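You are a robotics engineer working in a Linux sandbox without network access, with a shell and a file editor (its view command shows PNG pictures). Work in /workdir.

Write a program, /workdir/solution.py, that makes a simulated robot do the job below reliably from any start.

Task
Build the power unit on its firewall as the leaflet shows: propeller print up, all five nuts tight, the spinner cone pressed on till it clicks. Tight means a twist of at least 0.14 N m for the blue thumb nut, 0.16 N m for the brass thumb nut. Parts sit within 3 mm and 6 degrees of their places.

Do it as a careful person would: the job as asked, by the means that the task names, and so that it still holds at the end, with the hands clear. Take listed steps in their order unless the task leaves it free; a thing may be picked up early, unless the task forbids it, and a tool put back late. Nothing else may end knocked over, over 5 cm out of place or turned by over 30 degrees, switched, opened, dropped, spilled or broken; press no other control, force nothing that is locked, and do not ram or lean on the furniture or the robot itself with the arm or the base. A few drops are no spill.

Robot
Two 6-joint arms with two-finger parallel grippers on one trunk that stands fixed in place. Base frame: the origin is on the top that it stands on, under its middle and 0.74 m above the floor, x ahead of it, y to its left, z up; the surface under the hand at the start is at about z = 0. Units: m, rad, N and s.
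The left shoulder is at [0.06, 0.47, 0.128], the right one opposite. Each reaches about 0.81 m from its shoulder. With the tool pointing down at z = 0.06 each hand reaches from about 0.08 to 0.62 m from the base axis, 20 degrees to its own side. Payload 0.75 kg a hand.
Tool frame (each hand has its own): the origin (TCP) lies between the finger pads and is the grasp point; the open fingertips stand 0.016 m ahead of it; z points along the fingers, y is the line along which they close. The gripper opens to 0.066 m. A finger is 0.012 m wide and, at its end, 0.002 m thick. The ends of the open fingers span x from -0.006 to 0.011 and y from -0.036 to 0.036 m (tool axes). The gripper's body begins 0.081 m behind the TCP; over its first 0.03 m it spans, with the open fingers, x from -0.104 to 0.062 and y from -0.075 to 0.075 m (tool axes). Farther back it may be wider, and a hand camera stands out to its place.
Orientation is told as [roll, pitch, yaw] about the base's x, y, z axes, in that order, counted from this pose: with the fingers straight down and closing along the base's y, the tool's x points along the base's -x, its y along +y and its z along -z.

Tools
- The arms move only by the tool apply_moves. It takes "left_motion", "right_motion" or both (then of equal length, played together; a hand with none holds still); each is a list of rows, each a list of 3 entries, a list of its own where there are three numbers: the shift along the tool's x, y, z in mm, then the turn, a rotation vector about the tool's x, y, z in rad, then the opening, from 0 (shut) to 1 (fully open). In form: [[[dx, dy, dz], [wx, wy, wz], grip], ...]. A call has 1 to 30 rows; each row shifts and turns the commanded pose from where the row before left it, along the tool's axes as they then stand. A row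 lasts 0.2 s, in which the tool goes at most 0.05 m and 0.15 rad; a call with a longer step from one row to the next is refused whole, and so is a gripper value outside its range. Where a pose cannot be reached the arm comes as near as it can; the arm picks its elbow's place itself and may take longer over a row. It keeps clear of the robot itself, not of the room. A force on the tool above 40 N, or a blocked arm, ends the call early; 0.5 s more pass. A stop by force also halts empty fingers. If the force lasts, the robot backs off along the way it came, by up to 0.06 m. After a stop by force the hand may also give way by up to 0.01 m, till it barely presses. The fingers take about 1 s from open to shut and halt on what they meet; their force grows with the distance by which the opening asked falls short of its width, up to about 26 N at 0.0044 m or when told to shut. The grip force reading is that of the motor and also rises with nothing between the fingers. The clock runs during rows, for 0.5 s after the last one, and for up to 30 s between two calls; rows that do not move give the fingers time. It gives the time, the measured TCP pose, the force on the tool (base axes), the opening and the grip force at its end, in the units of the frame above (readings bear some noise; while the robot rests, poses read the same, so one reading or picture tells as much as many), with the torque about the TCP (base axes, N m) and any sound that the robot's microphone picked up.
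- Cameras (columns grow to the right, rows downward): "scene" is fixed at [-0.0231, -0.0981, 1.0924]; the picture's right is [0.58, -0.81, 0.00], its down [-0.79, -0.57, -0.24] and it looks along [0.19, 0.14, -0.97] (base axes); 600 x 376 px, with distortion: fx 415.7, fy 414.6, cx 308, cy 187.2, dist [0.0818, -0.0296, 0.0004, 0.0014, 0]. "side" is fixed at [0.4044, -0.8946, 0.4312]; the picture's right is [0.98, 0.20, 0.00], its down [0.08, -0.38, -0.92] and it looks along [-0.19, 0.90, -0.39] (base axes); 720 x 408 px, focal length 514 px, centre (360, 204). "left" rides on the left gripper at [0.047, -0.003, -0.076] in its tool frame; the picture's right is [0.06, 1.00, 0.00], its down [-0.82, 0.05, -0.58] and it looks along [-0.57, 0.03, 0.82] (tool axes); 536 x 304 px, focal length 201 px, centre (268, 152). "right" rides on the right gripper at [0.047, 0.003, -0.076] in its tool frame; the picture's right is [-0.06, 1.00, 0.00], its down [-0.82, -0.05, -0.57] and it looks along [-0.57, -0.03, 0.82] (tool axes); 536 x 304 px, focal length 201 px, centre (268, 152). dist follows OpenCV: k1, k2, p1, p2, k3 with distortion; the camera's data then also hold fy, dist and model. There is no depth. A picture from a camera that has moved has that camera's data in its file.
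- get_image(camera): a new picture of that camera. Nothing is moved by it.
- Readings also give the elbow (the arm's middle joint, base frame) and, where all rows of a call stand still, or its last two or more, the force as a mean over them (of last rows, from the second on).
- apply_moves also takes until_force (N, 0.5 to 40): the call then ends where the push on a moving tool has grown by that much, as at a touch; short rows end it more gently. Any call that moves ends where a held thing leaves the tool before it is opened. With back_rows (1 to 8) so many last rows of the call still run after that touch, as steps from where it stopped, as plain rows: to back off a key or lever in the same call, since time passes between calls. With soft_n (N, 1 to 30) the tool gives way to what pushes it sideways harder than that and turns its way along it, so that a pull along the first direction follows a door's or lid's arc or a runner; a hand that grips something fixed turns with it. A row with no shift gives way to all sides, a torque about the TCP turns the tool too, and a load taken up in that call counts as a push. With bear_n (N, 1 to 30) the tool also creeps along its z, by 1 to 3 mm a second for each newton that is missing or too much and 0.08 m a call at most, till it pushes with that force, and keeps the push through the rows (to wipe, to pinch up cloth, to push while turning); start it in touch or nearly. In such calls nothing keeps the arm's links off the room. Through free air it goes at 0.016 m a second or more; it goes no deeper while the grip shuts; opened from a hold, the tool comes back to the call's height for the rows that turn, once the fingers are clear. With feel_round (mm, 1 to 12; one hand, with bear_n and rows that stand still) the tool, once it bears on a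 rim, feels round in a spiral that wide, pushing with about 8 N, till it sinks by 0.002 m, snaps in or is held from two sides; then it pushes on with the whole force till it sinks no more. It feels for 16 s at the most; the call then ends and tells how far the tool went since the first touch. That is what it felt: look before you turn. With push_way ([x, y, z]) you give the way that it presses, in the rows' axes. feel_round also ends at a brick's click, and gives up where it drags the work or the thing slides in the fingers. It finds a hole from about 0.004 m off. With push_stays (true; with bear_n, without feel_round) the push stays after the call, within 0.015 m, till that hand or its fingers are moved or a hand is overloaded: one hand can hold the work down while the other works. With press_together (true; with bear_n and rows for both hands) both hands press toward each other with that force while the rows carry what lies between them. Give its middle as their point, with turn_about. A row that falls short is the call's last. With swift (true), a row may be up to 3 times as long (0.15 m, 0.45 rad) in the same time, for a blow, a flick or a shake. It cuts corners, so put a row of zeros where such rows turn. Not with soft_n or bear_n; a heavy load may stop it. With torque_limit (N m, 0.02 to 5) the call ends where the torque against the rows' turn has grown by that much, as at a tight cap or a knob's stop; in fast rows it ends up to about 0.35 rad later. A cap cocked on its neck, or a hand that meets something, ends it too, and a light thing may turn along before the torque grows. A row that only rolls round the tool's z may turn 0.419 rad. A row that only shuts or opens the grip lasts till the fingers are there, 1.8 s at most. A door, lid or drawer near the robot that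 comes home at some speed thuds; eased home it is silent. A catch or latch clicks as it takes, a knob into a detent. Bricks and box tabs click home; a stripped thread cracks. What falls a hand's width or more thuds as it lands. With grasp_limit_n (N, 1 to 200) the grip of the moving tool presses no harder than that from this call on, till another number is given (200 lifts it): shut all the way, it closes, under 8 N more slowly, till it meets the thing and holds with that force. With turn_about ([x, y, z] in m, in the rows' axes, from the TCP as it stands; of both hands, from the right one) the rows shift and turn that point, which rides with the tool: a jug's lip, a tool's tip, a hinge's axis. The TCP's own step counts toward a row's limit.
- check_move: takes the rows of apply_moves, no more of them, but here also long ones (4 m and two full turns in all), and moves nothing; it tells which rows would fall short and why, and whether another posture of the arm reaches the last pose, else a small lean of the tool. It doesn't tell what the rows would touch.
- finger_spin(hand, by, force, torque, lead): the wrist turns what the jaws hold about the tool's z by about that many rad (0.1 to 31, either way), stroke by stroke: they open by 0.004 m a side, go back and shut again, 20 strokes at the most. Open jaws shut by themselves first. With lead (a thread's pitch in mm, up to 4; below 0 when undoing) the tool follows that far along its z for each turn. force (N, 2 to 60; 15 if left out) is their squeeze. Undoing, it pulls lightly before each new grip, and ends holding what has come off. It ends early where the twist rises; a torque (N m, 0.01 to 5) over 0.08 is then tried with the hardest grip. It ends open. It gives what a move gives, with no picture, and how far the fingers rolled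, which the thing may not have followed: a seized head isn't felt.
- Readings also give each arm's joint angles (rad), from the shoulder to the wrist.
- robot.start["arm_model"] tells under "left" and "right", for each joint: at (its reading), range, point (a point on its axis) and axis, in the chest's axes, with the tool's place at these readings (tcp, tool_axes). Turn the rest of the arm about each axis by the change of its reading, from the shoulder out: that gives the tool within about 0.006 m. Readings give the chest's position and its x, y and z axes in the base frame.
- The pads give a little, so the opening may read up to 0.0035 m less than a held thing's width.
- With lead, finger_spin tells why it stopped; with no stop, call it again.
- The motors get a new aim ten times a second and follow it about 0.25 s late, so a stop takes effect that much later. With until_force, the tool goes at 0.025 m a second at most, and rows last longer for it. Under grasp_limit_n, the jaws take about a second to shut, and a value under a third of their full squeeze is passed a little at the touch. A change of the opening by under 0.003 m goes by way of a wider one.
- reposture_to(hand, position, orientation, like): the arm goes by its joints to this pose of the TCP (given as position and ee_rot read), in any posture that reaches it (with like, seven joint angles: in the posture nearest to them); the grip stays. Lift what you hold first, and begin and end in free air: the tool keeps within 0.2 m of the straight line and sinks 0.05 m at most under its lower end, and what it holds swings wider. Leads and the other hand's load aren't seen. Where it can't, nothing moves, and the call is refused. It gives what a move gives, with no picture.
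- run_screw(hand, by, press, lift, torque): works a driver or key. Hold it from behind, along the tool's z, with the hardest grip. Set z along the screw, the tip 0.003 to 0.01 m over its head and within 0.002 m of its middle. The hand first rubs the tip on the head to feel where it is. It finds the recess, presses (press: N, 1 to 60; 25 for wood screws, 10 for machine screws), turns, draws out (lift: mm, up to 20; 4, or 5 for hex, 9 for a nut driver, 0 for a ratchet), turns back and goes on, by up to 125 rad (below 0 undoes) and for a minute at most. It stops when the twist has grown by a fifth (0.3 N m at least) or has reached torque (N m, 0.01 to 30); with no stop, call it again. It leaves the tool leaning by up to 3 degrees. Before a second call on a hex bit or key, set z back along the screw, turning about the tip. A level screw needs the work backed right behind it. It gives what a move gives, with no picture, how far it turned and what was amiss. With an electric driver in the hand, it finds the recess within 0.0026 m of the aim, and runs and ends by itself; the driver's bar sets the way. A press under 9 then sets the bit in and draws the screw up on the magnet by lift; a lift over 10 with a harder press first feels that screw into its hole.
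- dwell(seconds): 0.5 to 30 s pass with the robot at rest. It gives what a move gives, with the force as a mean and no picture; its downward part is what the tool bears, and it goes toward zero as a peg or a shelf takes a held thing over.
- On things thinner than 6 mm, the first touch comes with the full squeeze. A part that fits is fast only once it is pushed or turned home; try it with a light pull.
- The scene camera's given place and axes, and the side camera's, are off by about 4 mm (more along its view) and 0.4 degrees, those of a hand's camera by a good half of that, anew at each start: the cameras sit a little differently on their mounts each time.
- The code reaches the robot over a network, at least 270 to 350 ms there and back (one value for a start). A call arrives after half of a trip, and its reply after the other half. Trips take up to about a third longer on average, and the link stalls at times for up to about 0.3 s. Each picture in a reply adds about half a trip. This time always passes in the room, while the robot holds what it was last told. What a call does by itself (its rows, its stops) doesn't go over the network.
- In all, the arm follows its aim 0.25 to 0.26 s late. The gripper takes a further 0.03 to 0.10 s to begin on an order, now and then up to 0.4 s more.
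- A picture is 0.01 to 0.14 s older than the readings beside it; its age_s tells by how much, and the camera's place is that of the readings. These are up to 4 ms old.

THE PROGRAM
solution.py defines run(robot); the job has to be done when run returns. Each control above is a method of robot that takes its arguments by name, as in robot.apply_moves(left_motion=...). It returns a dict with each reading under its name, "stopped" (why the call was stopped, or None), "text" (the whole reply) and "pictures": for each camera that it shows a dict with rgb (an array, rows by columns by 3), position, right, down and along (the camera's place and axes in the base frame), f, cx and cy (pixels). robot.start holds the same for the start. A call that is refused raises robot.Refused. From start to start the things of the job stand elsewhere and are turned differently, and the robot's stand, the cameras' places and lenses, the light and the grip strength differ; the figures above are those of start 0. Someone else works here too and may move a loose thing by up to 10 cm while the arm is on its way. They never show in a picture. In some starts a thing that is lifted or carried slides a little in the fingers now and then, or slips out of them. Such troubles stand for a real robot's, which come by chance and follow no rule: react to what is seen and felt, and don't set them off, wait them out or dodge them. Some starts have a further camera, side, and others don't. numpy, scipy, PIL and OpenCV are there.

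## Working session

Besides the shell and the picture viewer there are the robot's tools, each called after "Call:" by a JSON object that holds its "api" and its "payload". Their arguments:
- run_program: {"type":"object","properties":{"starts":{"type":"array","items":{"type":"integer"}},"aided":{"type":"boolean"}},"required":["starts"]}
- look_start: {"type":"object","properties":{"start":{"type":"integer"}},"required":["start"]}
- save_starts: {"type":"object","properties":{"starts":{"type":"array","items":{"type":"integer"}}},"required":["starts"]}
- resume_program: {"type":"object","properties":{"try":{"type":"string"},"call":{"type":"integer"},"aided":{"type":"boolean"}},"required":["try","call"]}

Start 0 reads:
t: 0.0
left_position: [0.3113, 0.1697, 0.2291]
left_ee_rot: [0.009, 0.007, 0.0]
left_force: [0.3, -0.2, -0.1]
left_torque: [-0.01, 0.0, 0.03]
left_opening: 0.0659
left_grasp_force: 0.0
left_joint angles: [0.874, 0.117, 0.0, 1.422, 0.0, 1.616, 0.874]
left_elbow: [0.12, 0.3981, 0.4189]
right_position: [0.3384, -0.1038, 0.2286]
right_ee_rot: [-0.01, 0.007, 0.003]
right_force: [0.8, 0.5, -0.2]
right_torque: [-0.02, 0.01, 0.01]
right_opening: 0.0659
right_grasp_force: 0.1
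right_joint angles: [0.922, 0.375, 0.0, 1.052, 0.0, 1.728, 0.916]
right_elbow: [0.1599, -0.3379, 0.3851]
chest position: [0.0001, 0.0, 0.128]
chest axes: [[1.0, 0.0004, 0.0], [-0.0004, 1.0, 0.0], [0.0, 0.0, 1.0]]
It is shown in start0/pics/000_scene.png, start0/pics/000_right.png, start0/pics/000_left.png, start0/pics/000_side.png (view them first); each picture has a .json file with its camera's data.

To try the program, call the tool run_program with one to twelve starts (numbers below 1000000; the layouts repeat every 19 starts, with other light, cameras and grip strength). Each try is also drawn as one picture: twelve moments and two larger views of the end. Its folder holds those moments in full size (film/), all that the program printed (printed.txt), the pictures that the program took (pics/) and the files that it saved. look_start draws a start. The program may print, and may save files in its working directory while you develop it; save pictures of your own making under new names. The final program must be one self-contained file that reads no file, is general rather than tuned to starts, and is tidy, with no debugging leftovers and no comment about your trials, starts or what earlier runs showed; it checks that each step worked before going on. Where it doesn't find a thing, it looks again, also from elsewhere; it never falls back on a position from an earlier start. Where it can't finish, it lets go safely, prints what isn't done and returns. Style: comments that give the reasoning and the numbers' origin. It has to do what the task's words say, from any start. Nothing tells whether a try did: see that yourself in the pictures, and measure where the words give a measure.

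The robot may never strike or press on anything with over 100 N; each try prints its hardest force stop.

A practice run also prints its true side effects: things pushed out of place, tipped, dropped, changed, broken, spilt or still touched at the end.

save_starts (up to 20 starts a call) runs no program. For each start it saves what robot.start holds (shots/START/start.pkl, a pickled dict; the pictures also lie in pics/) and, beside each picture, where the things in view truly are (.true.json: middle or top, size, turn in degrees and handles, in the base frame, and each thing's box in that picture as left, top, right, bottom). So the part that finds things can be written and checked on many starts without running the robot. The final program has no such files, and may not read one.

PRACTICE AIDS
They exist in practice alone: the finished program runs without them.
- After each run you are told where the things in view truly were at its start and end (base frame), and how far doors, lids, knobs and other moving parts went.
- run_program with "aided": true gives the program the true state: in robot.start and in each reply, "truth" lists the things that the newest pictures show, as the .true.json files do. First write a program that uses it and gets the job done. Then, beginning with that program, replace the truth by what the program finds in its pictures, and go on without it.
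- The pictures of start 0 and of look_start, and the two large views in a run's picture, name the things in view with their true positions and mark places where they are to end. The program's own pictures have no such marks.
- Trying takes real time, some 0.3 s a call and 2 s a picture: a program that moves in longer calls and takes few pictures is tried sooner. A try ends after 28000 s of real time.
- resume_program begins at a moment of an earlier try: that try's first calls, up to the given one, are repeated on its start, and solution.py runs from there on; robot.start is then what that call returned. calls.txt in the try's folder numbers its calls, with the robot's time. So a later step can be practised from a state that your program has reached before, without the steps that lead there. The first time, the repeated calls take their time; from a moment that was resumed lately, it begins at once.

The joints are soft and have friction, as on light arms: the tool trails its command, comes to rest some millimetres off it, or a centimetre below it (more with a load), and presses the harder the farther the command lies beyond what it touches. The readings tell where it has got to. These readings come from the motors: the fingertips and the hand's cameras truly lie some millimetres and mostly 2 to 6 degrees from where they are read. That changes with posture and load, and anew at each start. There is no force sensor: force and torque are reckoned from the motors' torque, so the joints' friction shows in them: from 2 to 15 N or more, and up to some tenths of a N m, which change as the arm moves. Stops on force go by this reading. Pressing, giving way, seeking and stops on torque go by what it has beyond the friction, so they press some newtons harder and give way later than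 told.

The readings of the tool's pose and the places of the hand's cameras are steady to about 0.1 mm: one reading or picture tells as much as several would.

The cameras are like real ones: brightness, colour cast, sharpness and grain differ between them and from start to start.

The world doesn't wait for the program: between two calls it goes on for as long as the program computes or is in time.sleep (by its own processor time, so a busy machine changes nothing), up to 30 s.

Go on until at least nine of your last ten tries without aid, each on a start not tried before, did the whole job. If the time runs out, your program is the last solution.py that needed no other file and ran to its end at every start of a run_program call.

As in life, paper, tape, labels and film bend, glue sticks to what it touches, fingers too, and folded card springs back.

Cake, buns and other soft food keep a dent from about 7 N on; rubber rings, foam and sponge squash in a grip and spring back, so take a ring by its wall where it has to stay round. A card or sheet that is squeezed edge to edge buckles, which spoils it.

```bash
cd /workdir; ls -laR . | head -50; cat start0/pics/*.json; nproc; free -g; python3 -c "import cv2, scipy, numpy; print(cv2.__version__, scipy.__version__, numpy.__version__)"
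```

```text
.:
total 16
drwxr-xr-x  4 agent agent 4096 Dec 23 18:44 .
drwxr-xr-x 22 root  root  4096 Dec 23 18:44 ..
drwxr-xr-x  2 agent agent 4096 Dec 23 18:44 pics
drwxr-xr-x  3 agent agent 4096 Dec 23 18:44 start0

./pics:
total 8
drwxr-xr-x 2 agent agent 4096 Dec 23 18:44 .
drwxr-xr-x 4 agent agent 4096 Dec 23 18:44 ..

./start0:
total 12
drwxr-xr-x 3 agent agent 4096 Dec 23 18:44 .
drwxr-xr-x 4 agent agent 4096 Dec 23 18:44 ..
drwxr-xr-x 2 agent agent 4096 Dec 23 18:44 pics

./start0/pics:
total 1352
drwxr-xr-x 2 agent agent   4096 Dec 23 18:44 .
drwxr-xr-x 3 agent agent   4096 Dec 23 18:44 ..
-rw-r--r-- 1 agent agent    195 Jan  1  1970 000_left.json
-rw-r--r-- 1 agent agent 270710 Jan  1  1970 000_left.png
-rw-r--r-- 1 agent agent    200 Jan  1  1970 000_right.json
-rw-r--r-- 1 agent agent 258155 Jan  1  1970 000_right.png
-rw-r--r-- 1 agent agent    277 Jan  1  1970 000_scene.json
-rw-r--r-- 1 agent agent 364905 Jan  1  1970 000_scene.png
-rw-r--r-- 1 agent agent    198 Jan  1  1970 000_side.json
-rw-r--r-- 1 agent agent 452339 Jan  1  1970 000_side.png
{"position": [0.2645, 0.1662, 0.305], "right": [-0.0612, 0.9981, 0.0113], "down": [0.8204, 0.0438, 0.57], "along": [0.5684, 0.0441, -0.8215], "f": 201.0, "cx": 268.0, "cy": 152.0, "age_s": 0.027}{"position": [0.2922, -0.0997, 0.3055], "right": [0.0555, 0.9985, -0.0085], "down": [0.8209, -0.0408, 0.5695], "along": [0.5683, -0.0386, -0.822], "f": 201.0, "cx": 268.0, "cy": 152.0, "age_s": 0.028}{"position": [-0.0231, -0.0981, 1.0924], "right": [0.5834, -0.8122, 0.0], "down": [-0.7893, -0.567, -0.2356], "along": [0.1914, 0.1374, -0.9718], "f": 415.7, "cx": 308.0, "cy": 187.2, "fy": 414.6, "dist": [0.0818, -0.0296, 0.0004, 0.0014, 0], "model": "radial", "age_s": 0.094}{"position": [0.4044, -0.8946, 0.4312], "right": [0.9789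, 0.2045, 0.0], "down": [0.0788, -0.3771, -0.9228], "along": [-0.1887, 0.9033, -0.3853], "f": 514.4, "cx": 360.0, "cy": 204.0, "age_s": 0.088}2
               total        used        free      shared  buff/cache   available
Mem:               3           0           3           0           0           3
Swap:              0           0           0
4.12.0 1.16.1 2.3.5
```

View /workdir/start0/pics/000_scene.png

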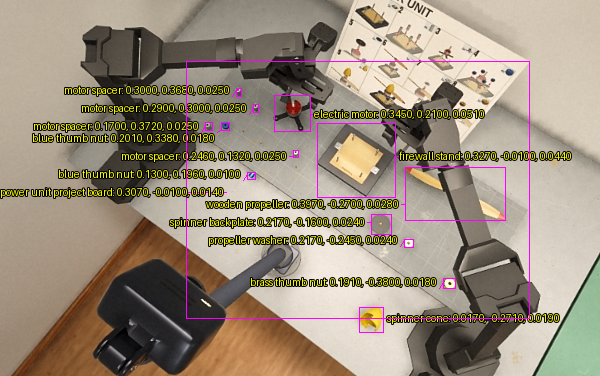

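View /workdir/start0/pics/000_right.png

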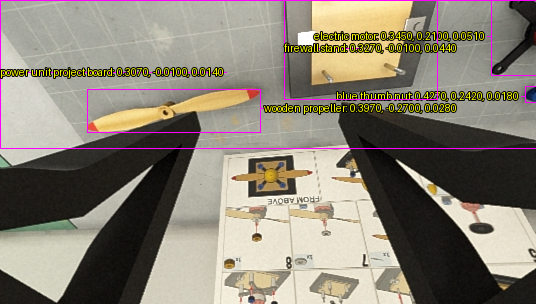

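View /workdir/start0/pics/000_left.png

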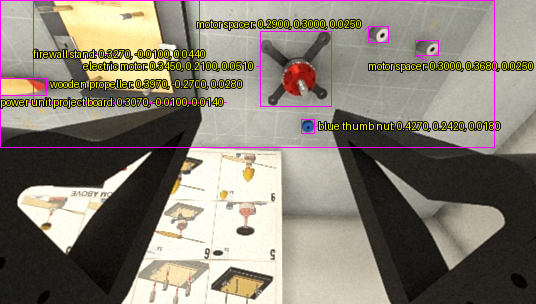

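View /workdir/start0/pics/000_side.png

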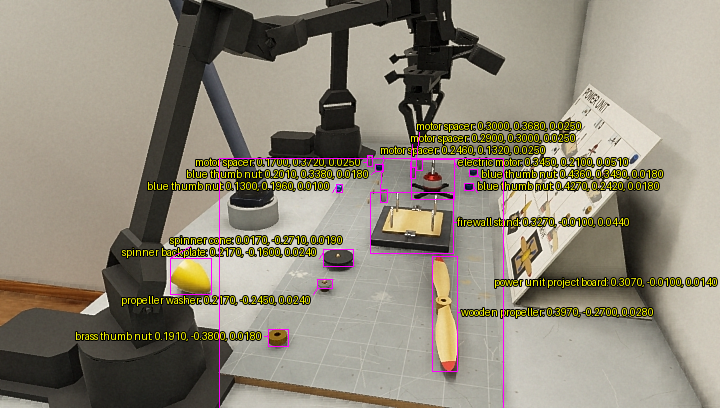

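Call:
{"api": "save_starts", "payload": {"starts": [0,1,2,3,4,5,6,7,8,9,10,11,12,13,14,15,16,17,18]}}

```text
shots/0: start.pkl, pics/000_scene.true.json, pics/000_right.true.json, pics/000_left.true.json, pics/000_side.true.json
shots/1: start.pkl, pics/000_scene.true.json, pics/000_right.true.json, pics/000_left.true.json, pics/000_side.true.json
shots/2: start.pkl, pics/000_scene.true.json, pics/000_right.true.json, pics/000_left.true.json, pics/000_side.true.json
shots/3: start.pkl, pics/000_scene.true.json, pics/000_right.true.json, pics/000_left.true.json, pics/000_side.true.json
shots/4: start.pkl, pics/000_scene.true.json, pics/000_right.true.json, pics/000_left.true.json, pics/000_side.true.json
shots/5: start.pkl, pics/000_scene.true.json, pics/000_right.true.json, pics/000_left.true.json, pics/000_side.true.json
shots/6: start.pkl, pics/000_scene.true.json, pics/000_right.true.json, pics/000_left.true.json, pics/000_side.true.json
shots/7: start.pkl, pics/000_scene.true.json, pics/000_right.true.json, pics/000_left.true.json, pics/000_side.true.json
shots/8: start.pkl, pics/000_scene.true.json, pics/000_right.true.json, pics/000_left.true.json, pics/000_side.true.json
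shots/9: start.pkl, pics/000_scene.true.json, pics/000_right.true.json, pics/000_left.true.json, pics/000_side.true.json
shots/10: start.pkl, pics/000_scene.true.json, pics/000_right.true.json, pics/000_left.true.json, pics/000_side.true.json
shots/11: start.pkl, pics/000_scene.true.json, pics/000_right.true.json, pics/000_left.true.json, pics/000_side.true.json
shots/12: start.pkl, pics/000_scene.true.json, pics/000_right.true.json, pics/000_left.true.json, pics/000_side.true.json
shots/13: start.pkl, pics/000_scene.true.json, pics/000_right.true.json, pics/000_left.true.json, pics/000_side.true.json
shots/14: start.pkl, pics/000_scene.true.json, pics/000_right.true.json, pics/000_left.true.json, pics/000_side.true.json
shots/15: start.pkl, pics/000_scene.true.json, pics/000_right.true.json, pics/000_left.true.json, pics/000_side.true.json
shots/16: start.pkl, pics/000_scene.true.json, pics/000_right.true.json, pics/000_left.true.json, pics/000_side.true.json
shots/17: start.pkl, pics/000_scene.true.json, pics/000_right.true.json, pics/000_left.true.json, pics/000_side.true.json
shots/18: start.pkl, pics/000_scene.true.json, pics/000_right.true.json, pics/000_left.true.json, pics/000_side.true.json
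```

```bash
cd /workdir; ls -la shots/0 shots/0/pics; cat shots/0/pics/000_scene.true.json; echo; python3 -c "
import pickle
d=pickle.load(open('shots/0/start.pkl','rb'))
for k,v in d.items():
    if k=='pictures':
        for c,p in v.items(): print(c,{a:(b if a!='rgb' else b.shape) for a,b in p.items()})
    else: print(k,':',v)
"
```

```text
shots/0:
total 2496
drwxr-xr-x  3 agent agent    4096 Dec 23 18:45 .
drwxr-xr-x 21 agent agent    4096 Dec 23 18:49 ..
drwxr-xr-x  2 agent agent    4096 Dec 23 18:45 pics
-rw-r--r--  1 agent agent 2540834 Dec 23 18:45 start.pkl

shots/0/pics:
total 1348
drwxr-xr-x 2 agent agent   4096 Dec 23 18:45 .
drwxr-xr-x 3 agent agent   4096 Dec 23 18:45 ..
-rw-r--r-- 1 agent agent    195 Jan  1  1970 000_left.json
-rw-r--r-- 1 agent agent 273347 Jan  1  1970 000_left.png
-rw-r--r-- 1 agent agent   2552 Jan  1  1970 000_left.true.json
-rw-r--r-- 1 agent agent    200 Jan  1  1970 000_right.json
-rw-r--r-- 1 agent agent 262907 Jan  1  1970 000_right.png
-rw-r--r-- 1 agent agent   2498 Jan  1  1970 000_right.true.json
-rw-r--r-- 1 agent agent    277 Jan  1  1970 000_scene.json
-rw-r--r-- 1 agent agent 350571 Jan  1  1970 000_scene.png
-rw-r--r-- 1 agent agent   2768 Jan  1  1970 000_scene.true.json
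-rw-r--r-- 1 agent agent    198 Jan  1  1970 000_side.json
-rw-r--r-- 1 agent agent 445122 Jan  1  1970 000_side.png
-rw-r--r-- 1 agent agent   2830 Jan  1  1970 000_side.true.json
{"time_s": 0.0, "things": [{"name": "motor spacer", "centre": [0.246, 0.132, 0.025], "size": [0.013, 0.013, 0.025], "yaw": 102.0, "tilt": 0, "foot_top_z": [0.012, 0.037], "box": [293, 150, 298, 157]}, {"name": "motor spacer", "centre": [0.29, 0.3, 0.025], "size": [0.013, 0.013, 0.025], "yaw": 58.0, "tilt": 0, "foot_top_z": [0.012, 0.037], "box": [253, 104, 258, 112]}, {"name": "motor spacer", "centre": [0.3, 0.368, 0.025], "size": [0.013, 0.013, 0.025], "yaw": -179.0, "tilt": 0, "foot_top_z": [0.012, 0.037], "box": [236, 88, 241, 96]}, {"name": "motor spacer", "centre": [0.17, 0.372, 0.025], "size": [0.013, 0.013, 0.025], "yaw": 148.0, "tilt": 0, "foot_top_z": [0.012, 0.037], "box": [205, 122, 212, 130]}, {"name": "electric motor", "centre": [0.345, 0.21, 0.051], "size": [0.09, 0.09, 0.078], "yaw": -168.0, "tilt": 0, "foot_top_z": [0.012, 0.09], "box": [274, 95, 310, 131]}, {"name": "spinner backplate", "centre": [0.217, -0.16, 0.024], "size": [0.051, 0.051, 0.004], "yaw": -90.0, "tilt": 0, "foot_top_z": [0.022, 0.026], "box": [371, 214, 391, 234]}, {"name": "wooden propeller", "centre": [0.397, -0.27, 0.028], "size": [0.28, 0.027, 0.011], "yaw": -84.0, "tilt": 0, "foot_top_z": [0.022, 0.033], "box": [405, 167, 505, 220]}, {"name": "propeller washer", "centre": [0.217, -0.245, 0.024], "size": [0.022, 0.022, 0.003], "yaw": -90.0, "tilt": 0, "foot_top_z": [0.022, 0.025], "box": [404, 239, 413, 247]}, {"name": "blue thumb nut", "centre": [0.13, 0.196, 0.01], "size": [0.02, 0.02, 0.012], "yaw": 91.0, "tilt": 90, "foot_top_z": [-0.002, 0.021], "box": [247, 172, 255, 179]}, {"name": "blue thumb nut",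 "centre": [0.201, 0.338, 0.018], "size": [0.02, 0.02, 0.012], "yaw": -13.0, "tilt": 0, "foot_top_z": [0.012, 0.024], "box": [221, 122, 229, 130]}, {"name": "blue thumb nut", "centre": [0.436, 0.349, 0.018], "size": [0.02, 0.02, 0.012], "yaw": 168.0, "tilt": 0, "foot_top_z": [0.012, 0.024]}, {"name": "blue thumb nut", "centre": [0.427, 0.242, 0.018], "size": [0.02, 0.02, 0.012], "yaw": -144.0, "tilt": 0, "foot_top_z": [0.012, 0.024]}, {"name": "brass thumb nut", "centre": [0.191, -0.38, 0.018], "size": [0.025, 0.025, 0.012], "yaw": 14.0, "tilt": 0, "foot_top_z": [0.012, 0.024], "box": [443, 278, 455, 288]}, {"name": "spinner cone", "centre": [0.017, -0.271, 0.019], "size": [0.049, 0.051, 0.056], "yaw": 56.0, "tilt": 118, "foot_top_z": [-0.025, 0.063], "box": [359, 307, 383, 332]}, {"name": "firewall stand", "centre": [0.327, -0.01, 0.044], "size": [0.16, 0.14, 0.063], "yaw": -90.0, "tilt": 0, "foot_top_z": [0.012, 0.075], "box": [317, 123, 395, 197]}, {"name": "power unit project board", "centre": [0.307, -0.01, 0.014], "size": [0.88, 0.33, 0.028], "yaw": -90.0, "tilt": 0, "foot_top_z": [0.0, 0.028], "box": [186, 61, 529, 318]}]}
stopped : None
text : t: 0.0
left_position: [0.3113, 0.1697, 0.2291]
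left_ee_rot: [0.009, 0.007, 0.0]
left_force: [0.3, -0.2, -0.1]
left_torque: [-0.01, 0.0, 0.03]
left_opening: 0.0659
left_grasp_force: 0.0
left_joint angles: [0.874, 0.117, 0.0, 1.422, 0.0, 1.616, 0.874]
left_elbow: [0.12, 0.3981, 0.4189]
right_position: [0.3384, -0.1038, 0.2286]
right_ee_rot: [-0.01, 0.007, 0.003]
right_force: [0.8, 0.5, -0.2]
right_torque: [-0.02, 0.01, 0.01]
right_opening: 0.0659
right_grasp_force: 0.1
right_joint angles: [0.922, 0.375, 0.0, 1.052, 0.0, 1.728, 0.916]
right_elbow: [0.1599, -0.3379, 0.3851]
chest position: [0.0001, 0.0, 0.128]
chest axes: [[1.0, 0.0004, 0.0], [-0.0004, 1.0, 0.0], [0.0, 0.0, 1.0]]
t : 0.0
left_position : [0.3113, 0.1697, 0.2291]
left_ee_rot : [0.009, 0.007, 0.0]
left_force : [0.3, -0.2, -0.1]
left_torque : [-0.01, 0.0, 0.03]
left_opening : 0.0659
left_grasp_force : 0.0
left_joint angles : [0.874, 0.117, 0.0, 1.422, 0.0, 1.616, 0.874]
left_elbow : [0.12, 0.3981, 0.4189]
right_position : [0.3384, -0.1038, 0.2286]
right_ee_rot : [-0.01, 0.007, 0.003]
right_force : [0.8, 0.5, -0.2]
right_torque : [-0.02, 0.01, 0.01]
right_opening : 0.0659
right_grasp_force : 0.1
right_joint angles : [0.922, 0.375, 0.0, 1.052, 0.0, 1.728, 0.916]
right_elbow : [0.1599, -0.3379, 0.3851]
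chest position : [0.0001, 0.0, 0.128]
chest axes : [[1.0, 0.0004, 0.0], [-0.0004, 1.0, 0.0], [0.0, 0.0, 1.0]]
scene {'position': array([-0.0231, -0.0981,  1.0924]), 'right': array([ 0.5834, -0.8122,  0.    ]), 'down': array([-0.7893, -0.567 , -0.2356]), 'along': array([ 0.1914,  0.1374, -0.9718]), 'f': 415.7, 'cx': 308.0, 'cy': 187.2, 'fy': 414.6, 'dist': array([ 0.0818, -0.0296,  0.0004,  0.0014,  0.    ]), 'model': 'radial', 'age_s': 0.094, 'rgb': (376, 600, 3)}
right {'position': array([ 0.2922, -0.0997,  0.3055]), 'right': array([ 0.0555,  0.9985, -0.0085]), 'down': array([ 0.8209, -0.0408,  0.5695]), 'along': array([ 0.5683, -0.0386, -0.822 ]), 'f': 201.0, 'cx': 268.0, 'cy': 152.0, 'age_s': 0.028, 'rgb': (304, 536, 3)}
left {'position': array([0.2645, 0.1662, 0.305 ]), 'right': array([-0.0612,  0.9981,  0.0113]), 'down': array([0.8204, 0.0438, 0.57  ]), 'along': array([ 0.5684,  0.0441, -0.8215]), 'f': 201.0, 'cx': 268.0, 'cy': 152.0, 'age_s': 0.027, 'rgb': (304, 536, 3)}
side {'position': array([ 0.4044, -0.8946,  0.4312]), 'right': array([0.9789, 0.2045, 0.    ]), 'down': array([ 0.0788, -0.3771, -0.9228]), 'along': array([-0.1887,  0.9033, -0.3853]), 'f': 514.4, 'cx': 360.0, 'cy': 204.0, 'age_s': 0.088, 'rgb': (408, 720, 3)}
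arm_model : {'left': {'at': [0.87476, 0.11659, 0.0, 1.42175, 0.0, 1.6153, 0.87389], 'range': [[-3.05433, 3.05433], [-1.81514, 1.22173], [0.0, 0.0], [0.03491, 3.10669], [-3.05433, 3.05433], [-1.8326, 2.19911], [-3.05433, 3.05433]], 'point': [[0.06, 0.47, -0.048], [0.06, 0.47, 0.0], [0.06, 0.47, 0.0], [0.1203, 0.3978, 0.2911], [0.2485, 0.2444, 0.2976], [0.3125, 0.1677, 0.3008], [0.3117, 0.1687, 0.1961]], 'axis': [[0.0, 0.0, -1.0], [0.7674, 0.6411, 0.0], [0.0, 0.0, 0.0], [0.7674, 0.6411, 0.0], [-0.6408, 0.767, -0.0325], [0.7674, 0.6411, 0.0], [0.0077, -0.0092, 0.9999]], 'slides': [False, False, False, False, False, False, False], 'tcp': [0.3111, 0.1696, 0.1011], 'tool_axes': [[-1.0, 0.0001, 0.0069], [0.0002, 1.0, 0.0092], [-0.0069, 0.0092, -0.9999]]}, 'right': {'at': [0.92066, 0.37542, 0.0, 1.05156, 0.00035, 1.727, 0.917], 'range': [[-3.05433, 3.05433], [-1.81514, 1.22173], [0.0, 0.0], [0.03491, 3.10669], [-3.05433, 3.05433], [-1.8326, 2.19911], [-3.05433, 3.05433]], 'point': [[0.06, -0.47, -0.048], [0.06, -0.47, 0.0], [0.06, -0.47, 0.0], [0.1601, -0.3383, 0.2573], [0.2799, -0.1808, 0.2859], [0.3398, -0.102, 0.3003], [0.339, -0.103, 0.1955]], 'axis': [[0.0, 0.0, 1.0], [-0.796, 0.6052, 0.0], [0.0, 0.0, 0.0], [-0.796, 0.6052, 0.0], [0.599, 0.7878, 0.1433], [-0.7961, 0.6052, 0.0004], [-0.0079, -0.0097, -0.9999]], 'slides': [False, False, False, False, False, False, False], 'tcp': [0.3383, -0.1039, 0.1005], 'tool_axes': [[-1.0, -0.0029, 0.0071], [-0.003, 0.9999, -0.0097], [-0.0071, -0.0097, -0.9999]]}}
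```

```bash
cd /workdir; mkdir -p v; python3 -c "
import pickle,cv2,numpy as np
for cam in ['scene']:
  for g in range(4):
    ims=[]
    for s in range(g*6,min(g*6+6,19)):
        d=pickle.load(open(f'shots/{s}/start.pkl','rb'))
        im=d[cam]['rgb'][:,:,::-1].copy()
        print(s,im.shape,[k for k in ['scene','side','left','right'] if k in d],d['scene']['position'],d['scene']['f'],d['left']['rgb'].shape,d['left']['f'], d['left_position'],d['right_position'], d['arm_model']['left']['point'][1])
        im=cv2.resize(im,(720,451))
        cv2.putText(im,str(s),(5,25),0,1,(0,0,255),2)
        ims.append(im)
    while len(ims)<6: ims.append(ims[0]*0)
    cv2.imwrite(f'v/{cam}{g}.png',np.vstack([np.hstack(ims[i:i+2]) for i in (0,2,4)]))
"
```

```text
Traceback (most recent call last):
  File "<string>", line 8, in <module>
    im=d[cam]['rgb'][:,:,::-1].copy()
       ~^^^^^
KeyError: 'scene'
```

View /workdir/v/scene0.png

```text
The path /workdir/v/scene0.png does not exist. Please provide a valid path.
```

```bash
cd /workdir; mkdir -p v; python3 -c "
import pickle,cv2,numpy as np
for cam in ['scene']:
  for g in range(4):
    ims=[]
    for s in range(g*6,min(g*6+6,19)):
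        D=pickle.load(open(f'shots/{s}/start.pkl','rb')); d=D['pictures']
        im=d[cam]['rgb'][:,:,::-1].copy()
        print(s,im.shape,[k for k in ['scene','side','left','right'] if k in d],d['scene']['position'],d['scene']['f'],d['left']['rgb'].shape,d['left']['f'], D['left_position'],D['right_position'], D['arm_model']['left']['point'][1],D['chest position'])
        im=cv2.resize(im,(720,451))
        cv2.putText(im,str(s),(5,25),0,1,(0,0,255),2)
        ims.append(im)
    while len(ims)<6: ims.append(ims[0]*0)
    cv2.imwrite(f'v/{cam}{g}.png',np.vstack([np.hstack(ims[i:i+2]) for i in (0,2,4)]))
"
```

```text
0 (376, 600, 3) ['scene', 'side', 'left', 'right'] [-0.0231 -0.0981  1.0924] 415.7 (304, 536, 3) 201.0 [0.3113, 0.1697, 0.2291] [0.3384, -0.1038, 0.2286] [0.06, 0.47, 0.0] [0.0001, 0.0, 0.128]
1 (376, 600, 3) ['scene', 'side', 'left', 'right'] [-0.1048  0.1178  1.095 ] 423.8 (304, 536, 3) 201.0 [0.3404, 0.099, 0.229] [0.3482, -0.2316, 0.2301] [0.06, 0.47, 0.0] [0.0, -0.0, 0.1281]
2 (376, 600, 3) ['scene', 'side', 'left', 'right'] [-0.218   0.4276  0.8265] 455.2 (304, 536, 3) 201.0 [0.3203, 0.1515, 0.2287] [0.3275, -0.1343, 0.2291] [0.06, 0.47, 0.0] [0.0002, 0.0, 0.1279]
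3 (376, 600, 3) ['scene', 'side', 'left', 'right'] [-0.3752  0.5068  0.679 ] 503.2 (304, 536, 3) 201.0 [0.3294, 0.1305, 0.2283] [0.3257, -0.1386, 0.2287] [0.06, 0.47, 0.0] [-0.0001, 0.0001, 0.1282]
4 (376, 600, 3) ['scene', 'side', 'left', 'right'] [-0.072   0.5211  0.9951] 468.1 (304, 536, 3) 201.0 [0.2774, 0.0866, 0.2797] [0.3325, -0.1223, 0.2597] [0.06, 0.47, 0.0] [0.0, 0.0, 0.1279]
5 (376, 600, 3) ['scene', 'side', 'left', 'right'] [-0.4587 -0.7762  1.0083] 503.2 (304, 536, 3) 201.0 [0.3517, 0.0417, 0.2267] [0.3328, -0.2546, 0.2866] [0.06, 0.47, 0.0] [-0.0, 0.0001, 0.128]
6 (376, 600, 3) ['scene', 'side', 'left', 'right'] [-0.2676 -0.4984  0.8533] 487.9 (304, 536, 3) 201.0 [0.3118, 0.1686, 0.2608] [0.3442, -0.0848, 0.2279] [0.06, 0.47, 0.0] [0.0002, -0.0002, 0.128]
7 (376, 600, 3) ['scene', 'side', 'left', 'right'] [-0.3013 -0.5181  0.6951] 503.2 (304, 536, 3) 201.0 [0.3267, 0.1382, 0.2287] [0.3201, -0.1523, 0.2642] [0.06, 0.47, 0.0] [-0.0001, 0.0001, 0.128]
8 (376, 600, 3) ['scene', 'side', 'left', 'right'] [-2.6100e-02 -2.0000e-04  1.1139e+00] 476.3 (304, 536, 3) 201.0 [0.3124, 0.167, 0.2297] [0.3965, -0.4695, 0.2263] [0.06, 0.47, 0.0] [0.0001, 0.0001, 0.1281]
9 (376, 600, 3) ['scene', 'side', 'left', 'right'] [ 0.5064 -0.1729  1.4598] 503.2 (304, 536, 3) 201.0 [0.3266, 0.1372, 0.2284] [0.3313, -0.1256, 0.2697] [0.06, 0.47, 0.0] [0.0, 0.0, 0.1282]
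10 (376, 600, 3) ['scene', 'side', 'left', 'right'] [-0.0898 -0.2177  1.1283] 475.1 (304, 536, 3) 201.0 [0.3905, 0.2892, 0.2301] [0.2873, -0.0419, 0.2754] [0.06, 0.47, 0.0] [0.0001, -0.0002, 0.1279]
11 (376, 600, 3) ['scene', 'side', 'left', 'right'] [-0.1152  0.0158  1.0527] 503.2 (304, 536, 3) 201.0 [0.3571, 0.2696, 0.2641] [0.3447, -0.0819, 0.228] [0.06, 0.47, 0.0] [-0.0001, -0.0001, 0.1282]
12 (376, 600, 3) ['scene', 'side', 'left', 'right'] [ 0.332  -0.9556  0.6603] 456.6 (304, 536, 3) 201.0 [0.3529, 0.035, 0.2297] [0.2826, -0.2137, 0.295] [0.06, 0.47, 0.0] [-0.0, 0.0001, 0.1279]
13 (376, 600, 3) ['scene', 'side', 'left', 'right'] [-0.2359 -0.3718  0.8556] 457.5 (304, 536, 3) 201.0 [0.303, 0.1842, 0.2863] [0.3323, -0.1229, 0.2291] [0.06, 0.47, 0.0] [-0.0, -0.0001, 0.128]
14 (376, 600, 3) ['scene', 'side', 'left', 'right'] [-0.3204 -0.586   0.7412] 503.2 (304, 536, 3) 201.0 [0.3332, 0.1212, 0.2286] [0.3316, -0.124, 0.2288] [0.06, 0.47, 0.0] [0.0001, 0.0, 0.1279]
15 (376, 600, 3) ['scene', 'side', 'left', 'right'] [-0.3168 -0.6488  0.3582] 503.2 (304, 536, 3) 201.0 [0.3063, 0.1779, 0.2785] [0.2867, -0.0464, 0.2631] [0.06, 0.47, 0.0] [-0.0, -0.0001, 0.128]
16 (376, 600, 3) ['scene', 'side', 'left', 'right'] [-0.1802  0.5286  0.9431] 501.8 (304, 536, 3) 201.0 [0.2885, 0.036, 0.2713] [0.3376, -0.2474, 0.2308] [0.06, 0.47, 0.0] [0.0, 0.0002, 0.1277]
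17 (376, 600, 3) ['scene', 'side', 'left', 'right'] [ 0.0089 -0.0974  1.0781] 503.2 (304, 536, 3) 201.0 [0.347, 0.0725, 0.2274] [0.3726, -0.2636, 0.229] [0.06, 0.47, 0.0] [-0.0, 0.0, 0.1279]
18 (376, 600, 3) ['scene', 'side', 'left', 'right'] [-0.171   0.4648  0.8991] 472.5 (304, 536, 3) 201.0 [0.2895, 0.0185, 0.2271] [0.356, -0.322, 0.2522] [0.06, 0.47, 0.0] [-0.0001, -0.0002, 0.128]
```

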